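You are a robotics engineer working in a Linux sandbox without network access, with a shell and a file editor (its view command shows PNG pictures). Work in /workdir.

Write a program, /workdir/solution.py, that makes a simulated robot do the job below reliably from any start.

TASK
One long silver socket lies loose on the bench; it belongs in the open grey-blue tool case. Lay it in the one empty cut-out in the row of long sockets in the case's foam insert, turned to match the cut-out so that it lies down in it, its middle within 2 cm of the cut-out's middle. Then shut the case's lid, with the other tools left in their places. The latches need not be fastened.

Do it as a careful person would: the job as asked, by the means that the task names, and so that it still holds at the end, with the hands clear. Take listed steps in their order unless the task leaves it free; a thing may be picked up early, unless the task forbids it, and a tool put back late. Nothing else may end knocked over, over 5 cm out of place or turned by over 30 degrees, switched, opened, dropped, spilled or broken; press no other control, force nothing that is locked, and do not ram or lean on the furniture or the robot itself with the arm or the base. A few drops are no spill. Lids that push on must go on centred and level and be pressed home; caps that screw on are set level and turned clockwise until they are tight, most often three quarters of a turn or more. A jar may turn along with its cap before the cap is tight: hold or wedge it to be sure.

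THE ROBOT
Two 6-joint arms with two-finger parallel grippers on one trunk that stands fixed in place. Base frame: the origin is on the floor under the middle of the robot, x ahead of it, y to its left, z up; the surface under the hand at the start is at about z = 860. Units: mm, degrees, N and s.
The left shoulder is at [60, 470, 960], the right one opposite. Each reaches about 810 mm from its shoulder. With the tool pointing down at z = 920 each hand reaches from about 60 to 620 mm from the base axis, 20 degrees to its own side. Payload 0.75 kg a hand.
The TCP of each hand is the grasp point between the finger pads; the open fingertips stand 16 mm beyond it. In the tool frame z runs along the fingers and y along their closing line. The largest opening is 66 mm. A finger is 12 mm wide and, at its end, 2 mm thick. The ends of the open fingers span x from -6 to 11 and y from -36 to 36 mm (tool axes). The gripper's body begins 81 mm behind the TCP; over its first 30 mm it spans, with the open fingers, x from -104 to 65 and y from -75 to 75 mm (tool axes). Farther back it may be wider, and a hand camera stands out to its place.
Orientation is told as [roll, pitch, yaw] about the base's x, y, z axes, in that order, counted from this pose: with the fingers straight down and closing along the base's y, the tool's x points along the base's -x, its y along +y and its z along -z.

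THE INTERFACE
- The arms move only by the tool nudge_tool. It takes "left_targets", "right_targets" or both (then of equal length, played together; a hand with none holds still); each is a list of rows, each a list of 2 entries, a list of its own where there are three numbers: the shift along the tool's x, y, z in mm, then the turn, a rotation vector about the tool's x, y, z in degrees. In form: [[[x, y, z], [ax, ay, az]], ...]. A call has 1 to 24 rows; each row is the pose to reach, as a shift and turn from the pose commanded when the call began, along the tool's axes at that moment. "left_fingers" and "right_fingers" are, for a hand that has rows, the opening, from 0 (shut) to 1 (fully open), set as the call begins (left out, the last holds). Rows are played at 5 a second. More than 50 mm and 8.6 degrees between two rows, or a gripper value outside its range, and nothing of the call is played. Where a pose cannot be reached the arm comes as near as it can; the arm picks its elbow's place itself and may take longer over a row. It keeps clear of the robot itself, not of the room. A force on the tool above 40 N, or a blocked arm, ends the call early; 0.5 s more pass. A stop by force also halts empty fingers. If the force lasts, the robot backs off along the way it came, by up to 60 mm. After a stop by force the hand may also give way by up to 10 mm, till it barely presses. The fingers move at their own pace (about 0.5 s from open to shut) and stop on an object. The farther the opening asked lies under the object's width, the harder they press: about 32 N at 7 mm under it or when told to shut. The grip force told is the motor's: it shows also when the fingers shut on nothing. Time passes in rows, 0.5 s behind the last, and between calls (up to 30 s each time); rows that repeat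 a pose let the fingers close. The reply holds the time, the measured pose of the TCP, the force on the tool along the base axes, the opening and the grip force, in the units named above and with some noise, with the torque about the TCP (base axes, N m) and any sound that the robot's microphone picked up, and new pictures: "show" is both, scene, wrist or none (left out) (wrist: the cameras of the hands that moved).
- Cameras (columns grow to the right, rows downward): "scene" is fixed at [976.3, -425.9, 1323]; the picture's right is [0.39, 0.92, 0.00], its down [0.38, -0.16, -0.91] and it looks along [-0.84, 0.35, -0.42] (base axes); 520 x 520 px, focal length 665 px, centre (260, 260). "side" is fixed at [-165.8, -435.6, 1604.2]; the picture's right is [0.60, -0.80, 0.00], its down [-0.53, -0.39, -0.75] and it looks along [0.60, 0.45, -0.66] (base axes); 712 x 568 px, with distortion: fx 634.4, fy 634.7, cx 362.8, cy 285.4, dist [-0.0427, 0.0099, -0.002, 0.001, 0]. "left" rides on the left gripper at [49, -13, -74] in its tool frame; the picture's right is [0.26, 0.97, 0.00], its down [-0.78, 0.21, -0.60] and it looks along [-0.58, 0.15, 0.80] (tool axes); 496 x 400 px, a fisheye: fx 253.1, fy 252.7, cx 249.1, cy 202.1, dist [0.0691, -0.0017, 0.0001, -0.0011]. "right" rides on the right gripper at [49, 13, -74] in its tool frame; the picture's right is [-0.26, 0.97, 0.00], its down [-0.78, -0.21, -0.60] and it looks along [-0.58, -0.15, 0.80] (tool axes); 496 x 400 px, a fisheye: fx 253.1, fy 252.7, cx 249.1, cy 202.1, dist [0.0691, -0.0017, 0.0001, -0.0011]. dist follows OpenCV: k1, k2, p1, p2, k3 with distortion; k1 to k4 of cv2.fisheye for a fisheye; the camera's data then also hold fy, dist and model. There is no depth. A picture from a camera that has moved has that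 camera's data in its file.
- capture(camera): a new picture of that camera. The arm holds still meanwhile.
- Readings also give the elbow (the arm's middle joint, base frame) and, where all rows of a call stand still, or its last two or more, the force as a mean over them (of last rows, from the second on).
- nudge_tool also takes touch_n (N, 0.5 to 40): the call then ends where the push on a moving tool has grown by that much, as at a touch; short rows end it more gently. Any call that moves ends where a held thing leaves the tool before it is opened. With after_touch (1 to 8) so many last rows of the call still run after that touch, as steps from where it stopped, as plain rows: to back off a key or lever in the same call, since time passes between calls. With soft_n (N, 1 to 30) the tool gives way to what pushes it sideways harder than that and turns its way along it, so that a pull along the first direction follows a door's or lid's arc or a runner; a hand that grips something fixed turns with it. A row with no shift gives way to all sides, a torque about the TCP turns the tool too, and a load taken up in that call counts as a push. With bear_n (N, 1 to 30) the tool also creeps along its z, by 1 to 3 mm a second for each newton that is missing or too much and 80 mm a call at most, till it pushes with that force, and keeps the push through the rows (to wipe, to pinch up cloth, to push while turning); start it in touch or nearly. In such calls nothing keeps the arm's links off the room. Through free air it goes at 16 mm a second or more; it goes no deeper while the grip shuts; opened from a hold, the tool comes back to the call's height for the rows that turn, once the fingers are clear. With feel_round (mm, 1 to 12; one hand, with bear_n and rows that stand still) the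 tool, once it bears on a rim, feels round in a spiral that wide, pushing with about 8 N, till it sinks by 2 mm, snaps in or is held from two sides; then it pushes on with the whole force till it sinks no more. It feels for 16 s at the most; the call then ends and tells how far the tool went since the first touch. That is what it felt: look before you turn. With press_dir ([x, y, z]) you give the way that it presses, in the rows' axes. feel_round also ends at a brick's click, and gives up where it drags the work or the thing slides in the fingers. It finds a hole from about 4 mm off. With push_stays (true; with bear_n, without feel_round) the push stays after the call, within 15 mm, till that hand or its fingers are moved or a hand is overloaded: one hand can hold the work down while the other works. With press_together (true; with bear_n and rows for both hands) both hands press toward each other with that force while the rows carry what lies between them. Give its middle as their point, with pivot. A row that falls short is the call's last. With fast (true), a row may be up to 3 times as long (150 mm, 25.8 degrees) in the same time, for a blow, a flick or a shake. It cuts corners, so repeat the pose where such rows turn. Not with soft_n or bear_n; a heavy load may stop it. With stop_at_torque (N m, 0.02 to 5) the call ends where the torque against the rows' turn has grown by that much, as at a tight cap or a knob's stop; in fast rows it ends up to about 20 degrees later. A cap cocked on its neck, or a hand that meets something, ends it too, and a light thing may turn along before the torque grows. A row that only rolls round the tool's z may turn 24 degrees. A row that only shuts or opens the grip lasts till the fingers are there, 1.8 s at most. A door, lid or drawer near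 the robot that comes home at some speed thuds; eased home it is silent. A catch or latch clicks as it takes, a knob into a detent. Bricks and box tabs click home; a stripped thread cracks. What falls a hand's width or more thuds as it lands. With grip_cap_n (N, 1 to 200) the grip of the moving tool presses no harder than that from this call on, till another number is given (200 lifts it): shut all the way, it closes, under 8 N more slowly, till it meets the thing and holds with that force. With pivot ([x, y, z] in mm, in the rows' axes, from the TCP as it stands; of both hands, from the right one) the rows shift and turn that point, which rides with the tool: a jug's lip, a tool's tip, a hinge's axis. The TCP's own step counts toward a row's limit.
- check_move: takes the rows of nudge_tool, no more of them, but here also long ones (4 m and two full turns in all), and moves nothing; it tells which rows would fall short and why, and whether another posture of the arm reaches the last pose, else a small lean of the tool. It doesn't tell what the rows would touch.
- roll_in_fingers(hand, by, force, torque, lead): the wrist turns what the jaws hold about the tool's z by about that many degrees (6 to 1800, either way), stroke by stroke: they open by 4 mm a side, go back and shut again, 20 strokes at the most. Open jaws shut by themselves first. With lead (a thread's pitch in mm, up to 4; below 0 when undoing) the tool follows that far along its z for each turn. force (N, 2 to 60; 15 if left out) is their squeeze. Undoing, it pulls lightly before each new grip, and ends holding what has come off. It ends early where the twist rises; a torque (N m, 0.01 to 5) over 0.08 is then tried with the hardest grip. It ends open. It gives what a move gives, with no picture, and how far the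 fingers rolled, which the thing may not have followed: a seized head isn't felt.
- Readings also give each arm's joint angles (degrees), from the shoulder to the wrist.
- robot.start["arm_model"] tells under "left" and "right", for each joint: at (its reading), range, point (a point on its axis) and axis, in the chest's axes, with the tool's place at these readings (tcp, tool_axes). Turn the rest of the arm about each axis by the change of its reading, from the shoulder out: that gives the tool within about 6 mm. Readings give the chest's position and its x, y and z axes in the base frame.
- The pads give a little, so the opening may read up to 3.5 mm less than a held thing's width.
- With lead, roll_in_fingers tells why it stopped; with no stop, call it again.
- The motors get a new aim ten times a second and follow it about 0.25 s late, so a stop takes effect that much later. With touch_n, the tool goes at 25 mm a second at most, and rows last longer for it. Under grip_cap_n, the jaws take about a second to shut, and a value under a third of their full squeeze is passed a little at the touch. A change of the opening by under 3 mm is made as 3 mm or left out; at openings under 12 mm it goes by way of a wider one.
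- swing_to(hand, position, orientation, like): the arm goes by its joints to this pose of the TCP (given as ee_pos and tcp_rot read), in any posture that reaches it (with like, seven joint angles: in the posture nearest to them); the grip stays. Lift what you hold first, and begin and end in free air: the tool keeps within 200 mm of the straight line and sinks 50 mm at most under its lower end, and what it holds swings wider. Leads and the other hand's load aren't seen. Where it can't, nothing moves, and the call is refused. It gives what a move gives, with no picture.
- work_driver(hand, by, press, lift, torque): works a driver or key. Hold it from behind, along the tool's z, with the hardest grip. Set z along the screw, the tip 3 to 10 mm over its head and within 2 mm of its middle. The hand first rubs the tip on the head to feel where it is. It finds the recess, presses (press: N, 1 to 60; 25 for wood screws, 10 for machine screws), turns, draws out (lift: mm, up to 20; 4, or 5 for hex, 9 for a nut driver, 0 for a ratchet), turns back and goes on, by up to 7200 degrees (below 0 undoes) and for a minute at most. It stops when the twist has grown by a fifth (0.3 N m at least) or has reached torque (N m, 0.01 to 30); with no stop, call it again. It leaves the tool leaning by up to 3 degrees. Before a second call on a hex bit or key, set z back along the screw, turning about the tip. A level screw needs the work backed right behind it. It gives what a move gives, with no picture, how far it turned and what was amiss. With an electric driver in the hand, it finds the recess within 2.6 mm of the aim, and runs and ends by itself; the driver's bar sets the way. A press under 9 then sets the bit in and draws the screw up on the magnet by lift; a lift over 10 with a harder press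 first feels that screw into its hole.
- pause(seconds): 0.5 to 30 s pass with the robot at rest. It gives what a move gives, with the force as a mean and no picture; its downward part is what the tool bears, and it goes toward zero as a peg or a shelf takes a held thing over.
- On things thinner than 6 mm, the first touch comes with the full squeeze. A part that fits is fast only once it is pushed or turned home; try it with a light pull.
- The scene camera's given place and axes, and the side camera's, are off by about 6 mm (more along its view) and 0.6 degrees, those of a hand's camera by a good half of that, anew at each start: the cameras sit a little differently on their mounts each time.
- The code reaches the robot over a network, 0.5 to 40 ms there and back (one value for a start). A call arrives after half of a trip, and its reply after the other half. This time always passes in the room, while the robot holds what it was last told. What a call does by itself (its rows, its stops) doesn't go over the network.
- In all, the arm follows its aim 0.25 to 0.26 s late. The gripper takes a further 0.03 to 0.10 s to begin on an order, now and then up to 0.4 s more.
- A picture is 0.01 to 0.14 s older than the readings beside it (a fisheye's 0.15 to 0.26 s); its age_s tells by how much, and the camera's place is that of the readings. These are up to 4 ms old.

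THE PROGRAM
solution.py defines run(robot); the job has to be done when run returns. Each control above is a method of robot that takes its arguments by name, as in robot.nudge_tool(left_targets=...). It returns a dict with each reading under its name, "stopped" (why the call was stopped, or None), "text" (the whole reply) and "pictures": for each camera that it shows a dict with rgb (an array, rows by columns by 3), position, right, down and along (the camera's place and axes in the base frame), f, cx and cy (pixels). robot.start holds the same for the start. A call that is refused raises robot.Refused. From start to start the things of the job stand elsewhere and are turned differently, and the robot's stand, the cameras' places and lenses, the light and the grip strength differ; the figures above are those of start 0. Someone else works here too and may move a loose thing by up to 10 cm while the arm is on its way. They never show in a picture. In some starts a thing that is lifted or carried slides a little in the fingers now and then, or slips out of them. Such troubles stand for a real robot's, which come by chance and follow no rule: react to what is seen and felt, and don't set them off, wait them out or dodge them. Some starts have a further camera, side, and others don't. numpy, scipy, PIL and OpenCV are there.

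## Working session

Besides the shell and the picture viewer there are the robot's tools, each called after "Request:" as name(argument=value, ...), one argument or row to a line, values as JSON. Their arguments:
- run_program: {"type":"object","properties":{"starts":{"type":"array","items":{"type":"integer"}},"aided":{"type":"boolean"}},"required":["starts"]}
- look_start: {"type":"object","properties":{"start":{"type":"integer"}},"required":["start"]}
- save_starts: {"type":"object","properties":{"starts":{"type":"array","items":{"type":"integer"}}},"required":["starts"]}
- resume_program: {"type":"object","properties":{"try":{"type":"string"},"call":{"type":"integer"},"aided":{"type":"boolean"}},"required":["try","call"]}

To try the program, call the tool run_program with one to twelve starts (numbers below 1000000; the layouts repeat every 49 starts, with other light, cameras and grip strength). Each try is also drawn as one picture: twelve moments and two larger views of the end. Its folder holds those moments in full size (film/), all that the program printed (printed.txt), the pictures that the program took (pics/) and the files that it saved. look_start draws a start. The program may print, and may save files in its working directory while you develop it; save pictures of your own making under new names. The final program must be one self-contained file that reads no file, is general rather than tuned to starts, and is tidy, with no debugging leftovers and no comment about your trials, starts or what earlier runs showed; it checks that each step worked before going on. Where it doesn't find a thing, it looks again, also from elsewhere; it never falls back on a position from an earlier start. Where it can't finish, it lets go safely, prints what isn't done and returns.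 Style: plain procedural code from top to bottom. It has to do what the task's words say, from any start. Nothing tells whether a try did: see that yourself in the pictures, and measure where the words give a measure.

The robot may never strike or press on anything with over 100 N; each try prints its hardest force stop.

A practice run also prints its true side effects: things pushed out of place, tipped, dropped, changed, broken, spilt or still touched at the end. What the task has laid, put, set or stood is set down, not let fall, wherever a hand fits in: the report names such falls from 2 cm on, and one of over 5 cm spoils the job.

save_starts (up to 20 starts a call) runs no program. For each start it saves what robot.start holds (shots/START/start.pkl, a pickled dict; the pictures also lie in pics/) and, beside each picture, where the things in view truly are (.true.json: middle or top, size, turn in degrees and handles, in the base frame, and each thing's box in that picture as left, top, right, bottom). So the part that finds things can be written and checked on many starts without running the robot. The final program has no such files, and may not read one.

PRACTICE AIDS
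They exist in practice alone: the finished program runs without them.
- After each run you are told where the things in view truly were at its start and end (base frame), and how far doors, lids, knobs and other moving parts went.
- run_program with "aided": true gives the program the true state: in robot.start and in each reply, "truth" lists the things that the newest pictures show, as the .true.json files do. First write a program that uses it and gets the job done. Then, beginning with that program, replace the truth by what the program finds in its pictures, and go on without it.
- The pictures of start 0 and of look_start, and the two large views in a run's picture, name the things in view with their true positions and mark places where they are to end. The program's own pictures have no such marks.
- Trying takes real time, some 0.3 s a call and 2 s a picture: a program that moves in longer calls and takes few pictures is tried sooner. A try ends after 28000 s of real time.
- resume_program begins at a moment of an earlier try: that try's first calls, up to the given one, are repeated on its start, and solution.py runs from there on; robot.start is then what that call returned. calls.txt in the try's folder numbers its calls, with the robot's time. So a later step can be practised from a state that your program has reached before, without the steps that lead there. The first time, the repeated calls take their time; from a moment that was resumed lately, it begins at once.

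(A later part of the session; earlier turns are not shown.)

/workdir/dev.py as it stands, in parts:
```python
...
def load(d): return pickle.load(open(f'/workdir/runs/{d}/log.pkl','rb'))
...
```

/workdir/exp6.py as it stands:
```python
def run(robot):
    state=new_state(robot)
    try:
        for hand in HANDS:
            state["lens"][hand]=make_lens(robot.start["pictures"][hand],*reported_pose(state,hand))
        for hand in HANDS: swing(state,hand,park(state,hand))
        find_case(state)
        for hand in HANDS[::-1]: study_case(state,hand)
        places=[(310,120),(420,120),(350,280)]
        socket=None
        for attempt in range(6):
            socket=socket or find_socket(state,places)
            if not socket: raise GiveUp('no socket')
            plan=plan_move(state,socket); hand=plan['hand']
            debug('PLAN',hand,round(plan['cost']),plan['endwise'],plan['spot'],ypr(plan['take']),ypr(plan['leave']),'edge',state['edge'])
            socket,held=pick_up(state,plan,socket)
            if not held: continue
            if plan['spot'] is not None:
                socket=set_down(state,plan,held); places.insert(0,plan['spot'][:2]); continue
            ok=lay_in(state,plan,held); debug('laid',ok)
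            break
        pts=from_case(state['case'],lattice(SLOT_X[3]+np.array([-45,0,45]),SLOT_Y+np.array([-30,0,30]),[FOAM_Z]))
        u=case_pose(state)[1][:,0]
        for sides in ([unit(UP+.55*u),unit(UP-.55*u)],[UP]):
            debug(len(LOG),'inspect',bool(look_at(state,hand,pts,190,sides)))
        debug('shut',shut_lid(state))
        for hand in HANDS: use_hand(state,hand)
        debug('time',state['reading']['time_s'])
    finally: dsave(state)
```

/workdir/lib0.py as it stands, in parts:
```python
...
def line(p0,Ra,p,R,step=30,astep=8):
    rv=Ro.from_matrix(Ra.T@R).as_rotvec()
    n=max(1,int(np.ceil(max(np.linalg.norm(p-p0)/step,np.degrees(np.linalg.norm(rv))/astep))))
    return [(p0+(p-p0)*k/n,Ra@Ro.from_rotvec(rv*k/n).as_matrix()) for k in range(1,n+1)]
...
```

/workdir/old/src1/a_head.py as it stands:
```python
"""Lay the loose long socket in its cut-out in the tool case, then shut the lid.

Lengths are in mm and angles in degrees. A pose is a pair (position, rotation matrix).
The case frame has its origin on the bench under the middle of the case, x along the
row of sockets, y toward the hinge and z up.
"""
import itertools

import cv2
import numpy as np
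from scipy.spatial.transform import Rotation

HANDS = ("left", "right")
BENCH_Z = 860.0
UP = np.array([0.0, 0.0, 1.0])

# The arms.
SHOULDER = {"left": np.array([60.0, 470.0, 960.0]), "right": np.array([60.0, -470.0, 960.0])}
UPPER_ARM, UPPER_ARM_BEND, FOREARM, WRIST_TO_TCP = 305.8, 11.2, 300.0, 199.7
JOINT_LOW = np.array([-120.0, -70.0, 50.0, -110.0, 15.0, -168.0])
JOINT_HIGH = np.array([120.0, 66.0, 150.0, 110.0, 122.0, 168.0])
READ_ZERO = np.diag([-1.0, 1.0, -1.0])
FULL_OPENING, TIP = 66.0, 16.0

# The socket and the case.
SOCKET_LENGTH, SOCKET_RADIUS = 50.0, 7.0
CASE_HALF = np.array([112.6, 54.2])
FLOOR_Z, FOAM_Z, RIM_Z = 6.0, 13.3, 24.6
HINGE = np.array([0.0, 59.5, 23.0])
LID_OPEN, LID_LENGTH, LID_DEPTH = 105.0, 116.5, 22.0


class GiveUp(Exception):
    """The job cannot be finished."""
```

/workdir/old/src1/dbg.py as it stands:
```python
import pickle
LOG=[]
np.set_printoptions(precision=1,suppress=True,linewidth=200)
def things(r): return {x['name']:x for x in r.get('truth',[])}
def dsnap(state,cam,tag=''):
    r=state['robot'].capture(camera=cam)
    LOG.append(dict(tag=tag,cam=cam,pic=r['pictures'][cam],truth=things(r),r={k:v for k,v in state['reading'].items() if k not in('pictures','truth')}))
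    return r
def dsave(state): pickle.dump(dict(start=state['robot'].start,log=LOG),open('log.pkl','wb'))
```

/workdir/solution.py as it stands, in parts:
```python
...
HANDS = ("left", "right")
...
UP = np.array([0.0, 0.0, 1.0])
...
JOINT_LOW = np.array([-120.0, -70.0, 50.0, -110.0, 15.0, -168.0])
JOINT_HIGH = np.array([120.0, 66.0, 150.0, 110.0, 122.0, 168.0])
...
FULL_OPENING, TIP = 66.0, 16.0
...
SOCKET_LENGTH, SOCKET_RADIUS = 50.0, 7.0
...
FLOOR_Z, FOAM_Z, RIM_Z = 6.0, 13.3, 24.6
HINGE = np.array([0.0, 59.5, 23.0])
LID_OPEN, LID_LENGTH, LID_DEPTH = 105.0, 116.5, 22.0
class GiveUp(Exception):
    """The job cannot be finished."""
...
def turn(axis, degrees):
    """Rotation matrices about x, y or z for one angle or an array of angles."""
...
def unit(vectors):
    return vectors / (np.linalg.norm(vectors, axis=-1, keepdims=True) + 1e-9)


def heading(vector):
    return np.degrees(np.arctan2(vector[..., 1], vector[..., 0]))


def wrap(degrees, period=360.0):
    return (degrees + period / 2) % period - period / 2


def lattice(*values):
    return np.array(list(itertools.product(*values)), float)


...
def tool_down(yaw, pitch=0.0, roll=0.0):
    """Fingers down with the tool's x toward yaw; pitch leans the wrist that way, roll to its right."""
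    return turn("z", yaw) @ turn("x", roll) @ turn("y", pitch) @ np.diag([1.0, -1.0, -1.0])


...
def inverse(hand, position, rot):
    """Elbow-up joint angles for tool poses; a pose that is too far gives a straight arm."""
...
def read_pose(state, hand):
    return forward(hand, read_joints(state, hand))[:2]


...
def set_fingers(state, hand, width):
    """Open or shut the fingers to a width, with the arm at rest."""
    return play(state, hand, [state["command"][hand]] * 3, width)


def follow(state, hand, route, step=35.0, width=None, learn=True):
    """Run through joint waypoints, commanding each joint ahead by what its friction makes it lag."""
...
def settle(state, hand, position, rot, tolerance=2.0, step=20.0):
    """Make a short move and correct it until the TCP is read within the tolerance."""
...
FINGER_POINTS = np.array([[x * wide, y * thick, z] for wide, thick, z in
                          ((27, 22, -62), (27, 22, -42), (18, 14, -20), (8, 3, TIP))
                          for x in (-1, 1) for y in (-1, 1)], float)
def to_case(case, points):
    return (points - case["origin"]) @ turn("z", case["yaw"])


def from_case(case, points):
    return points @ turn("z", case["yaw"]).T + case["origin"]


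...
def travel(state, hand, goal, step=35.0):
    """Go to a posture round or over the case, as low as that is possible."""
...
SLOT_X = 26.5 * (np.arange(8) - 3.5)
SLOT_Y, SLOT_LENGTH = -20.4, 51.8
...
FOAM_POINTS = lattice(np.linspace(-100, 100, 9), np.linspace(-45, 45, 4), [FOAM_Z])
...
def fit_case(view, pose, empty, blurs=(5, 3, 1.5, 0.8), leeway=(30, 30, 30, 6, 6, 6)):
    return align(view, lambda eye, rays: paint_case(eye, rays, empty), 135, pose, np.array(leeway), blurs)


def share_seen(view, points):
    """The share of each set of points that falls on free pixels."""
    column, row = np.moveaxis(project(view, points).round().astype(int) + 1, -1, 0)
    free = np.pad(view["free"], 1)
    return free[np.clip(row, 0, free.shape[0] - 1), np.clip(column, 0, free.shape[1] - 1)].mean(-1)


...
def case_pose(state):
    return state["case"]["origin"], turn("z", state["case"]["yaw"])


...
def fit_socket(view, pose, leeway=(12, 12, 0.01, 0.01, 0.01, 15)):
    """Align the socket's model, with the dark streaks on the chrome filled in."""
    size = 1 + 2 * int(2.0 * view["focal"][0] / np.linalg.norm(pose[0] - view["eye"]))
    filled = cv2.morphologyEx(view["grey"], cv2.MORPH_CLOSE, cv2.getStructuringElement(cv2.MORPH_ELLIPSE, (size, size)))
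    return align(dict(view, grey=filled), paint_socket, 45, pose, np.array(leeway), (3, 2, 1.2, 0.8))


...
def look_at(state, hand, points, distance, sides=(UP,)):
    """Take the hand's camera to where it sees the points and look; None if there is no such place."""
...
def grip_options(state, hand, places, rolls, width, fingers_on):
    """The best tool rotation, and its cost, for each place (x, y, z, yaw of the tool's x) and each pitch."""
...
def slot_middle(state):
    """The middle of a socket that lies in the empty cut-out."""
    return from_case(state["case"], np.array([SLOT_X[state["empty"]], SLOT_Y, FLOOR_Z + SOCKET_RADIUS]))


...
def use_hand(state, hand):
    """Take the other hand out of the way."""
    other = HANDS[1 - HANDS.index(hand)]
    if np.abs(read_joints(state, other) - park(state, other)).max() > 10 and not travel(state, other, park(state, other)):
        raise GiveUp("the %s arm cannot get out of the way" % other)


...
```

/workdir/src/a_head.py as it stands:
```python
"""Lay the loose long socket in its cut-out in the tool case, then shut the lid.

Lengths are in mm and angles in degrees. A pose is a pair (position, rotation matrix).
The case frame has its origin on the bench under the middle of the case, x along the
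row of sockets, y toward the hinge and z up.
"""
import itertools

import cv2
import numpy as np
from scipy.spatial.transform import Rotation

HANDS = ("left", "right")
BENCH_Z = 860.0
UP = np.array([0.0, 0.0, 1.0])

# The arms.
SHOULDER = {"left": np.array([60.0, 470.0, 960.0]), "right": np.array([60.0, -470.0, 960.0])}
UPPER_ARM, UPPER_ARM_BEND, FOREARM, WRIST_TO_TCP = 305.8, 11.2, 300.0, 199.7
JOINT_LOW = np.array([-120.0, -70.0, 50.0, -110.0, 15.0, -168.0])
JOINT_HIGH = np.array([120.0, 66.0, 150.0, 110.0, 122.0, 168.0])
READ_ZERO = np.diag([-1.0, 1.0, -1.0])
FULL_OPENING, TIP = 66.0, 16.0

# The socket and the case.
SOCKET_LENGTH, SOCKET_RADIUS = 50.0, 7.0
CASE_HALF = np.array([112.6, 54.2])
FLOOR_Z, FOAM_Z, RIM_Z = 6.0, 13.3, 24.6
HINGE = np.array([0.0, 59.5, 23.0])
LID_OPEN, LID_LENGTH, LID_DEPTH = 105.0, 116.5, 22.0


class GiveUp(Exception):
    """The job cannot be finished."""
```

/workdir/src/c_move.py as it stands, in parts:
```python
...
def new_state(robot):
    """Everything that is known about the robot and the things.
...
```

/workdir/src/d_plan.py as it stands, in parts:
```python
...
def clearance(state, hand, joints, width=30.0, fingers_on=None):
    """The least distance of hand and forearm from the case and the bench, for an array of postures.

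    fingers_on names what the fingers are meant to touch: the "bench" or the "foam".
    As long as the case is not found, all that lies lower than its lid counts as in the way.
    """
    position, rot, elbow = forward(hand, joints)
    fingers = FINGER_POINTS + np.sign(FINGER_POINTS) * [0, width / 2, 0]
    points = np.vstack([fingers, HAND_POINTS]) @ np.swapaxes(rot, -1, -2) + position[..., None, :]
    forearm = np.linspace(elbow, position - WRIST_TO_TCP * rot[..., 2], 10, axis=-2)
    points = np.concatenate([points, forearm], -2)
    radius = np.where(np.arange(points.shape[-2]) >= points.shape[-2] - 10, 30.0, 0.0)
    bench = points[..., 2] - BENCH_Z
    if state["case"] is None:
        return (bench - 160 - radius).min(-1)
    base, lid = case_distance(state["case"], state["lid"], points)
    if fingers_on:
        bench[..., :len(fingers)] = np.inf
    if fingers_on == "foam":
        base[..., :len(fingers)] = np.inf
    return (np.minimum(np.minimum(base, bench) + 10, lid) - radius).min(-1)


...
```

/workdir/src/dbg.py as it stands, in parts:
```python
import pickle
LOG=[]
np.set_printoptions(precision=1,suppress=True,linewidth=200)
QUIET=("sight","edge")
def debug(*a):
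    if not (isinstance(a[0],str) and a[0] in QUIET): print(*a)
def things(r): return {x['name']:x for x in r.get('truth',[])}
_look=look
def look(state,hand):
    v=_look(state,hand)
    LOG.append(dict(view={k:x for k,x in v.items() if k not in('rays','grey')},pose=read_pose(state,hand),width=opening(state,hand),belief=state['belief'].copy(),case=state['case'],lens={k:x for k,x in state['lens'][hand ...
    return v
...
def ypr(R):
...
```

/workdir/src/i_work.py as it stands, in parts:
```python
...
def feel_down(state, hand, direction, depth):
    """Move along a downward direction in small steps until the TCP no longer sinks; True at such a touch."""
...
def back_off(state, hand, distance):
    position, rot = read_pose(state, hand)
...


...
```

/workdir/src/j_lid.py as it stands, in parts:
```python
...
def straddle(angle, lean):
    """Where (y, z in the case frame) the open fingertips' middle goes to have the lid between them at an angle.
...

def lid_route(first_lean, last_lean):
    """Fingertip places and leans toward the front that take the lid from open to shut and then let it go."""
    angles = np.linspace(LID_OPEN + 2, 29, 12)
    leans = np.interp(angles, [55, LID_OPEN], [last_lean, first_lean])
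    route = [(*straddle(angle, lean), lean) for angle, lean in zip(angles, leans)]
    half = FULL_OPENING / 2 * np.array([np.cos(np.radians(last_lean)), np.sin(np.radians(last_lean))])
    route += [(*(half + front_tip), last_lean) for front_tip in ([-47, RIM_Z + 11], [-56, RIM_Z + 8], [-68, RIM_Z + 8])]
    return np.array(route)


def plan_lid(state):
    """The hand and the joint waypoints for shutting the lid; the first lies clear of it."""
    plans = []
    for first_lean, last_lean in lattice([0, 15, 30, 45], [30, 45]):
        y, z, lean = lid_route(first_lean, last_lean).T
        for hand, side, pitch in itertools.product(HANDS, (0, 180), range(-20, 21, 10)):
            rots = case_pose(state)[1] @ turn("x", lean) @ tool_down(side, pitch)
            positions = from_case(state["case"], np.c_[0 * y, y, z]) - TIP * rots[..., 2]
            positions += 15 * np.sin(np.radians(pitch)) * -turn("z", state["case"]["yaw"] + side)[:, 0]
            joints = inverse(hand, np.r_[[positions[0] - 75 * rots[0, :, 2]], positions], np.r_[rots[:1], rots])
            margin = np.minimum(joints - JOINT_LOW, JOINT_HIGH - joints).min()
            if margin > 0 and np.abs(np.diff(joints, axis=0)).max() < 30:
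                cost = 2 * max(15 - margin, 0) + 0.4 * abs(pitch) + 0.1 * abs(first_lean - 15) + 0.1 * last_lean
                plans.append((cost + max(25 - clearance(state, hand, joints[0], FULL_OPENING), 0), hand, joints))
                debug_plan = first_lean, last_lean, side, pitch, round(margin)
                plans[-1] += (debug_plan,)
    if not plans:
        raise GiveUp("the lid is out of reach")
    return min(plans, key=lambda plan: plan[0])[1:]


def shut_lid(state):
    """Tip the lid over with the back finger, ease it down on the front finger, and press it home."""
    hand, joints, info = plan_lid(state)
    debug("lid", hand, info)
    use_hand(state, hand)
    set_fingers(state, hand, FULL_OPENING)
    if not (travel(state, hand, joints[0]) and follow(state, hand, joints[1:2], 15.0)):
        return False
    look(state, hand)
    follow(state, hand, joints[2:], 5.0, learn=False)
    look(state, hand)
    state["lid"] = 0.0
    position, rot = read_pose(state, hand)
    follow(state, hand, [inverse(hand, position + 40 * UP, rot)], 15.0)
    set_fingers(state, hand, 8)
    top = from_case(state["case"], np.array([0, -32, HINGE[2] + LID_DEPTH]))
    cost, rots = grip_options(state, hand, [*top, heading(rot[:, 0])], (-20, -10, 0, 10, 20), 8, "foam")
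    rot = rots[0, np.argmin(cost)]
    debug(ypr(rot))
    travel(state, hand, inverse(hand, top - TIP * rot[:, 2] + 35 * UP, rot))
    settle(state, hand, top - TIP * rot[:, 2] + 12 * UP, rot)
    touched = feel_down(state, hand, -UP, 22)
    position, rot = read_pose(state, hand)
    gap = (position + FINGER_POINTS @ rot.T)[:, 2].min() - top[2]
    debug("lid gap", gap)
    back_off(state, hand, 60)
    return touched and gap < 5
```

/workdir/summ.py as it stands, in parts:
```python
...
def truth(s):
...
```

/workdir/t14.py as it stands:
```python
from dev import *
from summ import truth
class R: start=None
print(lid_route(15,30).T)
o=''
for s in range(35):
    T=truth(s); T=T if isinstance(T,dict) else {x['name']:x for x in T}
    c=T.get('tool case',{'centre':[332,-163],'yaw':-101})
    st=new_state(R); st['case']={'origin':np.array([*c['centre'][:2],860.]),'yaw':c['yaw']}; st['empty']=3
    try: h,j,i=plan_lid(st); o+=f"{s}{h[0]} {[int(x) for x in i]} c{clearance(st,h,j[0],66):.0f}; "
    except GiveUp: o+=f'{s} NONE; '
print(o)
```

```bash
cd /workdir && python - <<'EOF'
import re
s=open('src/j_lid.py').read()
a=s.index('def lid_route'); 
s=s[:a]+'''def lid_route(first_lean, last_lean):
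    """Fingertip places and leans toward the front: over the lid's edge, down astride it, round to shut, and off it."""
    angles = np.linspace(LID_OPEN + 2, 29, 12)
    leans = np.interp(angles, [55, LID_OPEN], [last_lean, first_lean])
    route = [(*straddle(angle, lean), lean) for angle, lean in zip(angles, leans)]
    outward = np.array([-np.cos(np.radians(LID_OPEN)), np.sin(np.radians(LID_OPEN)), 0])
    half = FULL_OPENING / 2 * np.array([np.cos(np.radians(last_lean)), np.sin(np.radians(last_lean))])
    away = [(*(half + front_tip), last_lean) for front_tip in ([-47, RIM_Z + 11], [-56, RIM_Z + 8], [-68, RIM_Z + 8])]
    return np.array([route[0] + (80 + first_lean) * outward, route[0] + 40 * outward, *route, *away])


def plan_lid(state):
    """The hand and the joint waypoints for shutting the lid; the first lies clear of it."""
    plans = []
    for first_lean, last_lean in lattice([-10, 0, 10, 20, 30], [30, 45]):
        y, z, lean = lid_route(first_lean, last_lean).T
        for hand, side, pitch in itertools.product(HANDS, (0, 180), range(-30, 31, 10)):
            rots = case_pose(state)[1] @ turn("x", lean) @ tool_down(side, pitch)
            positions = from_case(state["case"], np.c_[0 * y, y, z]) - TIP * rots[..., 2]
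            positions += 15 * np.sin(np.radians(pitch)) * -turn("z", state["case"]["yaw"] + side)[:, 0]
            joints = inverse(hand, positions, rots)
            margin = np.minimum(joints - JOINT_LOW, JOINT_HIGH - joints).min()
            if margin > 0 and np.abs(np.diff(joints, axis=0)).max() < 30:
                cost = max(12 - margin, 0) + 0.01 * pitch ** 2 + 0.015 * first_lean ** 2 + 0.1 * last_lean
                plans.append((cost, hand, joints))
                debug_plan = int(first_lean), int(last_lean), side, pitch, round(margin)
                plans[-1] += (debug_plan,)
    if not plans:
        raise GiveUp("the lid is out of reach")
    return min(plans, key=lambda plan: plan[0])[1:]


def shut_lid(state):
    """Tip the lid over with the back finger, ease it down on the front finger, and press it home."""
    hand, joints, info = plan_lid(state)
    debug("lid", hand, info)
    use_hand(state, hand)
    set_fingers(state, hand, FULL_OPENING)
    if not travel(state, hand, joints[0]):
        return False
    view = look(state, hand)
    pose, score = fit_case(view, case_pose(state), None, (6, 4, 2, 1), (10, 10, 5, 1, 1, 3))
    debug(len(LOG) - 1, "over lid", round(score, 2), round(share_seen(view, from_case(state["case"], FOAM_POINTS)), 2), to_case(state["case"], pose[0]))
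    if not follow(state, hand, joints[1:3], 15.0):
        return False
    look(state, hand)
    follow(state, hand, joints[3:], 5.0, learn=False)
    look(state, hand)
    state["lid"] = 0.0
    position, rot = read_pose(state, hand)
    follow(state, hand, [inverse(hand, position + 40 * UP, rot)], 15.0)
    set_fingers(state, hand, 8)
    top = from_case(state["case"], np.array([0, -32, HINGE[2] + LID_DEPTH]))
    cost, rots = grip_options(state, hand, [*top + 30 * UP, heading(rot[:, 0])], (-20, -10, 0, 10, 20), 8, "foam")
    rot = rots[0, np.argmin(cost)]
    debug(ypr(rot))
    travel(state, hand, inverse(hand, top - TIP * rot[:, 2] + 35 * UP, rot))
    settle(state, hand, top - TIP * rot[:, 2] + 12 * UP, rot)
    touched = feel_down(state, hand, -UP, 18)
    position, rot = read_pose(state, hand)
    gap = (position + FINGER_POINTS @ rot.T)[:, 2].min() - top[2]
    debug("lid gap", round(gap, 1))
    back_off(state, hand, 60)
    return touched and gap < 5


'''
open('src/j_lid.py','w').write(s)
s=open('src/i_work.py').read()
s+='''def inspect_slot(state, hand):
    """Look at the cut-out from aside, where an end that rests on the foam shows out of line."""
    across = case_pose(state)[1][:, 0]
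    points = slot_middle(state) + lattice([-45, 0, 45], [-30, 0, 30], [0]) @ case_pose(state)[1].T
    view = look_at(state, hand, points, 190, [unit(UP + 0.6 * across), unit(UP - 0.6 * across)])
    pose = fit_case(view, case_pose(state), None, (8, 5, 3))[0]
    (origin, rot), score = fit_case(view, pose, None, (2.5, 1.5, 1.0))
    middle = origin + rot @ [SLOT_X[state["empty"]], SLOT_Y, FLOOR_Z + SOCKET_RADIUS]
    socket, match = fit_socket(view, (middle, rot @ turn("z", 90)))
    eye = (view["eye"] - middle) @ rot
    debug(len(LOG) - 1, "inspect", round(score, 2), round(match, 2), (socket[0] - middle) @ rot, round(wrap(heading(socket[1][:, 0] @ rot) - 90), 1), "eye", eye, to_case(state["case"], origin))


'''
open('src/i_work.py','w').write(s)
s=open('exp6.py').read()
a=s.index("        pts=from_case"); b=s.index("        debug('shut'")
s=s[:a]+"        inspect_slot(state,hand)\n"+s[b:]
open('exp6.py','w').write(s)
EOF
sed -i 's/QUIET=("sight","edge")/QUIET=("sight","edge","socket","dip","case","touch","down")/' src/dbg.py
python - <<'EOF'
s=open('/workdir/src/dbg.py').read()
s=s.replace("    if not (isinstance(a[0],str) and a[0] in QUIET): print(*a)","    if not (isinstance(a[0],str) and a[0] in QUIET): print(*a)\n    print('[%d]'%len(LOG),*a,file=open('full.txt','a'))")
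open('/workdir/src/dbg.py','w').write(s)
EOF
python t14.py | tail -1
cat src/[a-z]_*.py src/dbg.py exp6.py > solution.py
```

```text
0r [20, 30, 0, -10, 12] c23; 1r [10, 30, 0, 10, 13] c26; 2r [10, 30, 0, 0, 13] c27; 3r [30, 30, 0, -20, 6] c20; 4 NONE; 5r [30, 30, 0, 0, 12] c23; 6r [20, 30, 0, 0, 12] c24; 7 NONE; 8r [10, 30, 0, 0, 10] c27; 9r [30, 30, 0, -10, 11] c21; 10r [0, 30, 0, 10, 6] c30; 11r [0, 30, 180, 10, 13] c30; 12r [30, 30, 0, 0, 11] c23; 13r [0, 30, 0, 0, 32] c31; 14r [0, 30, 0, 20, 13] c29; 15r [0, 30, 0, 0, 19] c31; 16r [0, 30, 0, 20, 14] c29; 17r [0, 30, 0, 0, 33] c31; 18 NONE; 19r [20, 30, 0, 20, 8] c21; 20 NONE; 21r [20, 30, 0, 20, 12] c21; 22r [0, 30, 0, 10, 17] c30; 23r [20, 30, 0, 0, 12] c24; 24r [0, 30, 0, 10, 18] c30; 25r [20, 30, 180, 20, 12] c21; 26r [20, 30, 0, 10, 10] c23; 27r [20, 30, 0, 0, 10] c24; 28r [30, 30, 0, 20, 3] c20; 29 NONE; 30r [20, 30, 0, 10, 15] c23; 31r [0, 30, 0, 20, 12] c29; 32r [20, 30, 0, 20, 11] c21; 33r [0, 30, 0, 0, 13] c31; 34r [0, 30, 0, 0, 25] c31; 
```

```bash
cd /workdir && tail -5 src/j_lid.py && cat > t16.py <<'EOF'
from dev import *
from summ import truth
class R: start=None
for s in map(int,sys.argv[1:]):
    T=truth(s); c=T.get('tool case',{'centre':[332,-163],'yaw':-101})
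    state=new_state(R); state['case']={'origin':np.array([*c['centre'][:2],860.]),'yaw':c['yaw']}; state['empty']=3
    print(s,c['centre'][:2],c['yaw'])
    for fl in (0,15,30,45):
        y,z,lean=lid_route(fl,30).T; best=[]
        for hand, side, pitch,u in itertools.product(HANDS, (0, 180), range(-40, 41, 10),(0,-85,85)):
            rots = case_pose(state)[1] @ turn("x", lean) @ tool_down(side, pitch)
            positions = from_case(state["case"], np.c_[0 * y+u, y, z]) - TIP * rots[..., 2]
            positions += 15 * np.sin(np.radians(pitch)) * -turn("z", state["case"]["yaw"] + side)[:, 0]
            j = inverse(hand, positions, rots)
            m=np.minimum(j - JOINT_LOW, JOINT_HIGH - j)
            best.append((round(m.min()),hand[0],side,pitch,u,np.unravel_index(m.argmin(),m.shape),m.min(1)[:4].round()))
        for uu in (0,1):
            b=max((b for b in best if bool(b[4])==uu),key=lambda b:b[0]); print('   ',fl,*b[:5],[int(x) for x in b[5]],b[6],end='')
        print()
EOF
python t16.py 4 7 18 20 29 3 28 10 9
```

```text
    debug("lid gap", round(gap, 1))
    back_off(state, hand, 60)
    return touched and gap < 5


4 [371.0, -54.0] -19.0
    0 -39 l 0 -40 0 [15, 2] [29. 33. 32. 31.]    0 -6 l 0 -40 -85 [16, 2] [42. 37. 33. 38.]
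    15 -39 l 0 -40 0 [15, 2] [21. 25. 27. 23.]    15 -6 l 0 -40 -85 [16, 2] [37. 42. 44. 40.]
    30 -5 r 0 -40 0 [0, 2] [-5. 16. 24. 26.]    30 -3 r 0 -30 -85 [0, 2] [-3. 18. 26. 28.]
    45 14 r 0 -40 0 [0, 2] [14. 28. 25. 26.]    45 17 r 0 -30 -85 [0, 2] [17. 27. 23. 24.]
7 [414.0, -6.0] -91.0
    0 -39 l 0 -40 0 [0, 2] [-39. -39. -11.  -2.]    0 -7 r 0 40 85 [16, 4] [-2. 10. 19. 24.]
    15 -12 r 0 40 0 [0, 2] [-12.   6.  15.  19.]    15 -2 r 0 30 85 [16, 4] [ 4. 19. 27. 30.]
    30 -6 l 0 -40 0 [16, 4] [-1. 17. 13. 13.]    30 11 r 0 20 85 [0, 2] [11. 27. 22. 23.]
    45 3 l 0 -30 0 [2, 4] [ 6. 10.  3.  5.]    45 17 r 0 10 85 [0, 2] [17. 26. 22. 23.]
18 [470.0, -44.0] -25.0
    0 -39 l 0 -40 0 [11, 2] [10. 16. 19. 16.]    0 3 l 0 -40 -85 [16, 2] [24. 27. 22. 27.]
    15 -39 l 0 -40 0 [11, 2] [ 3. 10. 14. 10.]    15 3 l 0 -40 -85 [16, 2] [25. 33. 34. 35.]
    30 -39 l 0 -40 0 [11, 2] [-4.  5.  7.  5.]    30 3 l 0 -40 -85 [16, 2] [23. 31. 33. 31.]
    45 -24 r 0 -30 0 [0, 2] [-24.   9.  18.  18.]    45 3 l 0 -40 -85 [16, 2] [19. 27. 28. 27.]
20 [410.0, 27.0] -164.0
    0 -39 l 0 -40 0 [0, 2] [-39. -39. -39. -39.]    0 -1 r 0 40 85 [16, 2] [40. 35. 31. 36.]
    15 -39 l 0 -40 0 [0, 2] [-39. -39. -39. -39.]    15 -1 r 0 40 85 [16, 2] [39. 43. 45. 41.]
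    30 -39 l 0 -40 0 [0, 2] [-39. -39. -39. -39.]    30 -1 r 0 40 85 [16, 2] [32. 37. 38. 36.]
    45 0 l 0 30 0 [0, 2] [-0. 18. 13. 14.]    45 7 l 0 20 85 [0, 2] [ 7. 17. 11. 13.]
29 [401.0, -13.0] -33.0
    0 11 l 180 40 0 [16, 2] [31. 24. 19. 22.]    0 24 l 180 30 -85 [16, 2] [40. 34. 28. 31.]
    15 11 l 0 -40 0 [16, 2] [14. 22. 27. 29.]    15 26 l 180 40 -85 [2, 4] [36. 29. 26. 29.]
    30 11 l 0 -40 0 [16, 2] [14. 25. 32. 31.]    30 34 l 180 40 -85 [16, 2] [45. 40. 37. 38.]
    45 11 l 0 -40 0 [16, 2] [13. 26. 30. 29.]    45 34 l 180 40 -85 [16, 2] [43. 46. 44. 45.]
3 [395.0, -90.0] -13.0
    0 -39 l 0 -40 0 [7, 2] [14. 18. 20. 14.]    0 -32 r 0 -40 -85 [0, 2] [-32.  -6.   7.  14.]
    15 -5 r 0 -40 0 [0, 2] [-5. 12. 21. 25.]    15 1 r 0 -40 -85 [0, 2] [ 1. 17. 25. 29.]
    30 13 r 0 -40 0 [0, 2] [13. 29. 28. 27.]    30 17 r 0 -40 -85 [0, 2] [17. 33. 34. 34.]
    45 15 r 0 0 0 [0, 2] [15. 25. 17. 20.]    45 24 r 0 -40 -85 [2, 4] [30. 26. 24. 24.]
28 [462.0, -161.0] -75.0
    0 -39 l 0 -40 0 [0, 2] [-39. -39. -39. -39.]    0 -39 l 0 -40 -85 [0, 2] [-39. -39. -39. -30.]
    15 -16 r 0 40 0 [0, 2] [-16.   6.  16.  20.]    15 -13 r 0 40 85 [0, 2] [-13.   8.  17.  22.]
    30 7 r 0 40 0 [0, 2] [ 7. 24. 32. 33.]    30 9 r 0 20 85 [0, 2] [ 9. 27. 29. 29.]
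    45 20 r 180 -40 0 [2, 4] [22. 23. 20. 21.]    45 23 r 180 -40 85 [0, 2] [23. 32. 29. 30.]
10 [333.0, -266.0] -48.0
    0 15 r 180 -40 0 [16, 2] [18. 27. 33. 35.]    0 15 r 0 -40 -85 [0, 2] [15. 25. 31. 33.]
    15 15 r 180 -40 0 [16, 2] [29. 41. 46. 46.]    15 20 r 180 -30 85 [0, 2] [20. 33. 40. 43.]
    30 15 r 180 -40 0 [16, 2] [40. 48. 42. 40.]    30 27 r 180 -40 85 [16, 2] [28. 42. 46. 46.]
    45 15 r 180 -40 0 [16, 2] [49. 37. 32. 32.]    45 27 r 180 -40 85 [16, 2] [38. 48. 43. 43.]
9 [473.0, -225.0] -31.0
    0 -14 r 0 -40 0 [0, 2] [-14.   2.  13.  19.]    0 -8 r 0 -40 -85 [0, 2] [-8.  7. 17. 23.]
    15 7 r 0 -40 0 [0, 2] [ 7. 22. 30. 33.]    15 11 r 0 -40 -85 [0, 2] [11. 25. 33. 37.]
    30 15 r 0 -40 0 [16, 4] [22. 31. 26. 26.]    30 21 r 0 -40 -85 [16, 2] [25. 39. 34. 34.]
    45 18 r 180 0 0 [2, 4] [24. 23. 18. 19.]    45 25 r 180 -20 -85 [0, 2] [25. 37. 33. 35.]
```

```bash
cd /workdir && python - <<'EOF'
import pickle
st=pickle.load(open('shots/0/start.pkl','rb'))
m=st['arm_model']['right']
for k,v in m.items():
    print(k, v if not isinstance(v,list) or not isinstance(v[0],dict) else [(j['at'],j['range']) for j in v])
EOF
grep -n "JOINT_LOW\|50" old/src1/a_head.py | head; grep -n "check_move" *.py | head
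```

```text
at [14.35, 1.07, 0.0, 81.14, -0.06, 98.56, 14.25]
range [[-175.0, 175.0], [-104.0, 70.0], [0.0, 0.0], [2.0, 178.0], [-175.0, 175.0], [-105.0, 126.0], [-175.0, 175.0]]
point [[60.0, -470.0, -48.1], [60.0, -470.0, 0.0], [60.0, -470.0, 0.0], [123.1, -453.9, 298.8], [315.0, -404.7, 326.0], [411.0, -380.2, 339.5], [409.7, -380.6, 234.8]]
axis [[0.0, 0.0, 1.0], [-0.2479, 0.9688, 0.0], [0.0, 0.0, 0.0], [-0.2479, 0.9688, 0.0], [0.9598, 0.2456, 0.1357], [-0.2477, 0.9688, -0.0011], [-0.0126, -0.0044, -0.9999]]
slides [False, False, False, False, False, False, False]
tcp [408.6, -381.1, 139.8]
tool_axes [[-0.9999, -0.0007, 0.0118], [-0.0008, 1.0, -0.0044], [-0.0118, -0.0044, -0.9999]]
20:JOINT_LOW = np.array([-120.0, -70.0, 50.0, -110.0, 15.0, -168.0])
21:JOINT_HIGH = np.array([120.0, 66.0, 150.0, 110.0, 122.0, 168.0])
26:SOCKET_LENGTH, SOCKET_RADIUS = 50.0, 7.0
exp1.py:11:    print(robot.check_move(right_targets=[[[0,0,0],[0,0,0]],[[-600,0,0],[0,0,0]]])['text'])
```

```bash
cd /workdir && python - <<'EOF'
s=open('src/j_lid.py').read()
a=s.index('def lid_route'); b=s.index('def shut_lid')
s=s[:a]+'''def lid_route(first_lean, last_lean):
    """Rows of fingertip place, lean toward the front and lid angle: astride the lid's edge, round to shut, off it."""
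    corner = HINGE + turn("x", -LID_OPEN) @ [0, -LID_LENGTH, LID_DEPTH]
    route = [(*(corner + turn("x", first_lean) @ [0, -15, rise])[1:], first_lean, LID_OPEN) for rise in (55, -14)]
    for angle in np.linspace(LID_OPEN - 7, 29, 11):
        lean = np.interp(angle, [55, LID_OPEN], [last_lean, first_lean])
        route.append((*straddle(angle, lean), lean, angle - 10))
    half = (turn("x", last_lean) @ [0, FULL_OPENING / 2, 0])[1:]
    for front_tip in ([-47, RIM_Z + 11], [-56, RIM_Z + 8], [-68, RIM_Z + 8]):
        route.append((*(half + front_tip), last_lean, 5.0))
    return np.array(route)


def plan_lid(state):
    """The hand and the joint waypoints for shutting the lid; the first lies clear of it."""
    plans = []
    for first_lean, last_lean in lattice([0, 10, 20, 30, 40], [30, 45]):
        y, z, lean, lid = lid_route(first_lean, last_lean).T
        for hand, side, pitch, x in itertools.product(HANDS, (0, 180), range(-40, 41, 10), (0, -85, 85)):
            rots = case_pose(state)[1] @ turn("x", lean) @ tool_down(side, pitch)
            positions = from_case(state["case"], np.c_[x + 0 * y, y, z]) - TIP * rots[..., 2]
            positions -= 15 * np.sin(np.radians(pitch)) * turn("z", state["case"]["yaw"] + side)[:, 0]
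            positions[0] -= 69 * np.tan(np.radians(pitch)) * -turn("z", state["case"]["yaw"] + side)[:, 0] * 0
            joints = inverse(hand, positions, rots)
            margin = np.minimum(joints - JOINT_LOW + [0, 0, 12, 0, 0, 0], JOINT_HIGH - joints).min()
            if margin > 0 and np.abs(np.diff(joints, axis=0)).max() < 30:
                room = clearance(dict(state, lid=lid), hand, joints, FULL_OPENING, "lid").min()
                cost = 0.005 * pitch ** 2 + 0.01 * first_lean ** 2 + 0.1 * last_lean + 0.15 * abs(x)
                plans.append((cost + max(15 - margin, 0) + 2 * max(20 - room, 0), hand, joints))
                debug_plan = int(first_lean), int(last_lean), side, pitch, x, round(margin), round(room)
                plans[-1] += (debug_plan,)
    if not plans:
        raise GiveUp("the lid is out of reach")
    return min(plans, key=lambda plan: plan[0])[1:]


'''+s[b:]
s=s.replace('''            positions[0] -= 69 * np.tan(np.radians(pitch)) * -turn("z", state["case"]["yaw"] + side)[:, 0] * 0\n''','')
s=s.replace('joints[1:3], 15.0','joints[1:2], 15.0').replace('joints[3:], 5.0','joints[2:], 5.0')
open('src/j_lid.py','w').write(s)
s=open('src/d_plan.py').read()
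s=s.replace('''    if fingers_on:
        bench[..., :len(fingers)] = np.inf
    if fingers_on == "foam":
        base[..., :len(fingers)] = np.inf
''','''    for distance in (bench, base, lid)[:(None, "bench", "foam", "lid").index(fingers_on)]:
        distance[..., :len(fingers)] = np.inf
''').replace('the "bench" or the "foam".','the "bench", the "foam" or the "lid".')
open('src/d_plan.py','w').write(s)
EOF
time python t14.py | tail -1
```

```text
0r [10, 30, 0, 0, 0, 12, 20] c39; 1r [0, 30, 180, -20, 0, 16, 23] c37; 2r [0, 30, 0, 0, 0, 16, 25] c39; 3r [20, 30, 0, -10, 0, 14, 22] c36; 4r [30, 30, 180, -10, 0, 16, 21] c33; 5r [20, 30, 180, -10, 0, 16, 22] c36; 6r [10, 30, 180, -10, 0, 16, 27] c37; 7r [20, 30, 0, 10, 85, 14, 36] c42; 8r [10, 30, 180, -10, 0, 16, 27] c37; 9r [20, 30, 0, -10, 0, 13, 22] c36; 10r [0, 30, 180, -20, 0, 9, 23] c37; 11r [0, 30, 180, 0, 0, 19, 25] c39; 12r [20, 30, 0, -10, 0, 21, 22] c36; 13r [0, 30, 0, 0, 0, 31, 25] c39; 14r [10, 30, 0, 0, 0, 14, 20] c39; 15r [0, 30, 0, 0, 0, 27, 25] c39; 16r [0, 30, 0, 10, 0, 11, 16] c38; 17r [0, 30, 0, 0, 0, 32, 25] c39; 18l [0, 30, 0, -40, -85, 15, 41] c42; 19r [30, 30, 0, -10, 0, 21, 21] c33; 20l [40, 30, 180, -10, 0, 17, 19] c30; 21r [30, 30, 0, -10, 0, 21, 21] c33; 22r [0, 30, 0, 0, 0, 21, 25] c39; 23r [10, 30, 0, 0, 0, 18, 20] c39; 24r [0, 30, 0, 0, 0, 21, 25] c39; 25r [30, 30, 180, -10, 0, 24, 21] c33; 26r [10, 30, 0, 0, 0, 14, 20] c39; 27r [10, 30, 0, -10, 0, 16, 27] c37; 28r [20, 30, 180, -10, 0, 12, 22] c36; 29l [0, 30, 180, 20, -85, 23, 42] c44; 30r [10, 30, 0, 0, 0, 13, 20] c39; 31r [0, 30, 0, 0, 85, 25, 39] c43; 32r [30, 30, 0, -10, 0, 21, 21] c33; 33r [0, 30, 0, 0, 0, 23, 25] c39; 34r [0, 30, 0, 0, 0, 28, 25] c39; 
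real	0m13.488s
user	0m13.618s
sys	0m0.020s
```

```bash
cd /workdir && python - <<'EOF'
s=open('/workdir/src/dbg.py').read()
s=s.replace("    if not (isinstance(a[0],str) and a[0] in QUIET): print(*a)\n","")
open('/workdir/src/dbg.py','w').write(s)
EOF
cat > rep.sh <<'EOF'
#!/bin/bash
# rep.sh RUN [pattern]
for d in $(ls -d /workdir/runs/$1_start* | sort -V); do echo "== $(basename $d)"; grep -E "${2:-PLAN|gripped|inspect|lid|shut|laid}" $d/full.txt | sed -e 's/np.float64//g; s/array//g; s/  */ /g; s/\[ /[/g' | cut -c1-${3:-150}; done
EOF
chmod +x rep.sh; cat src/[a-z]_*.py src/dbg.py exp6.py > solution.py
```

```text
(no output)
```

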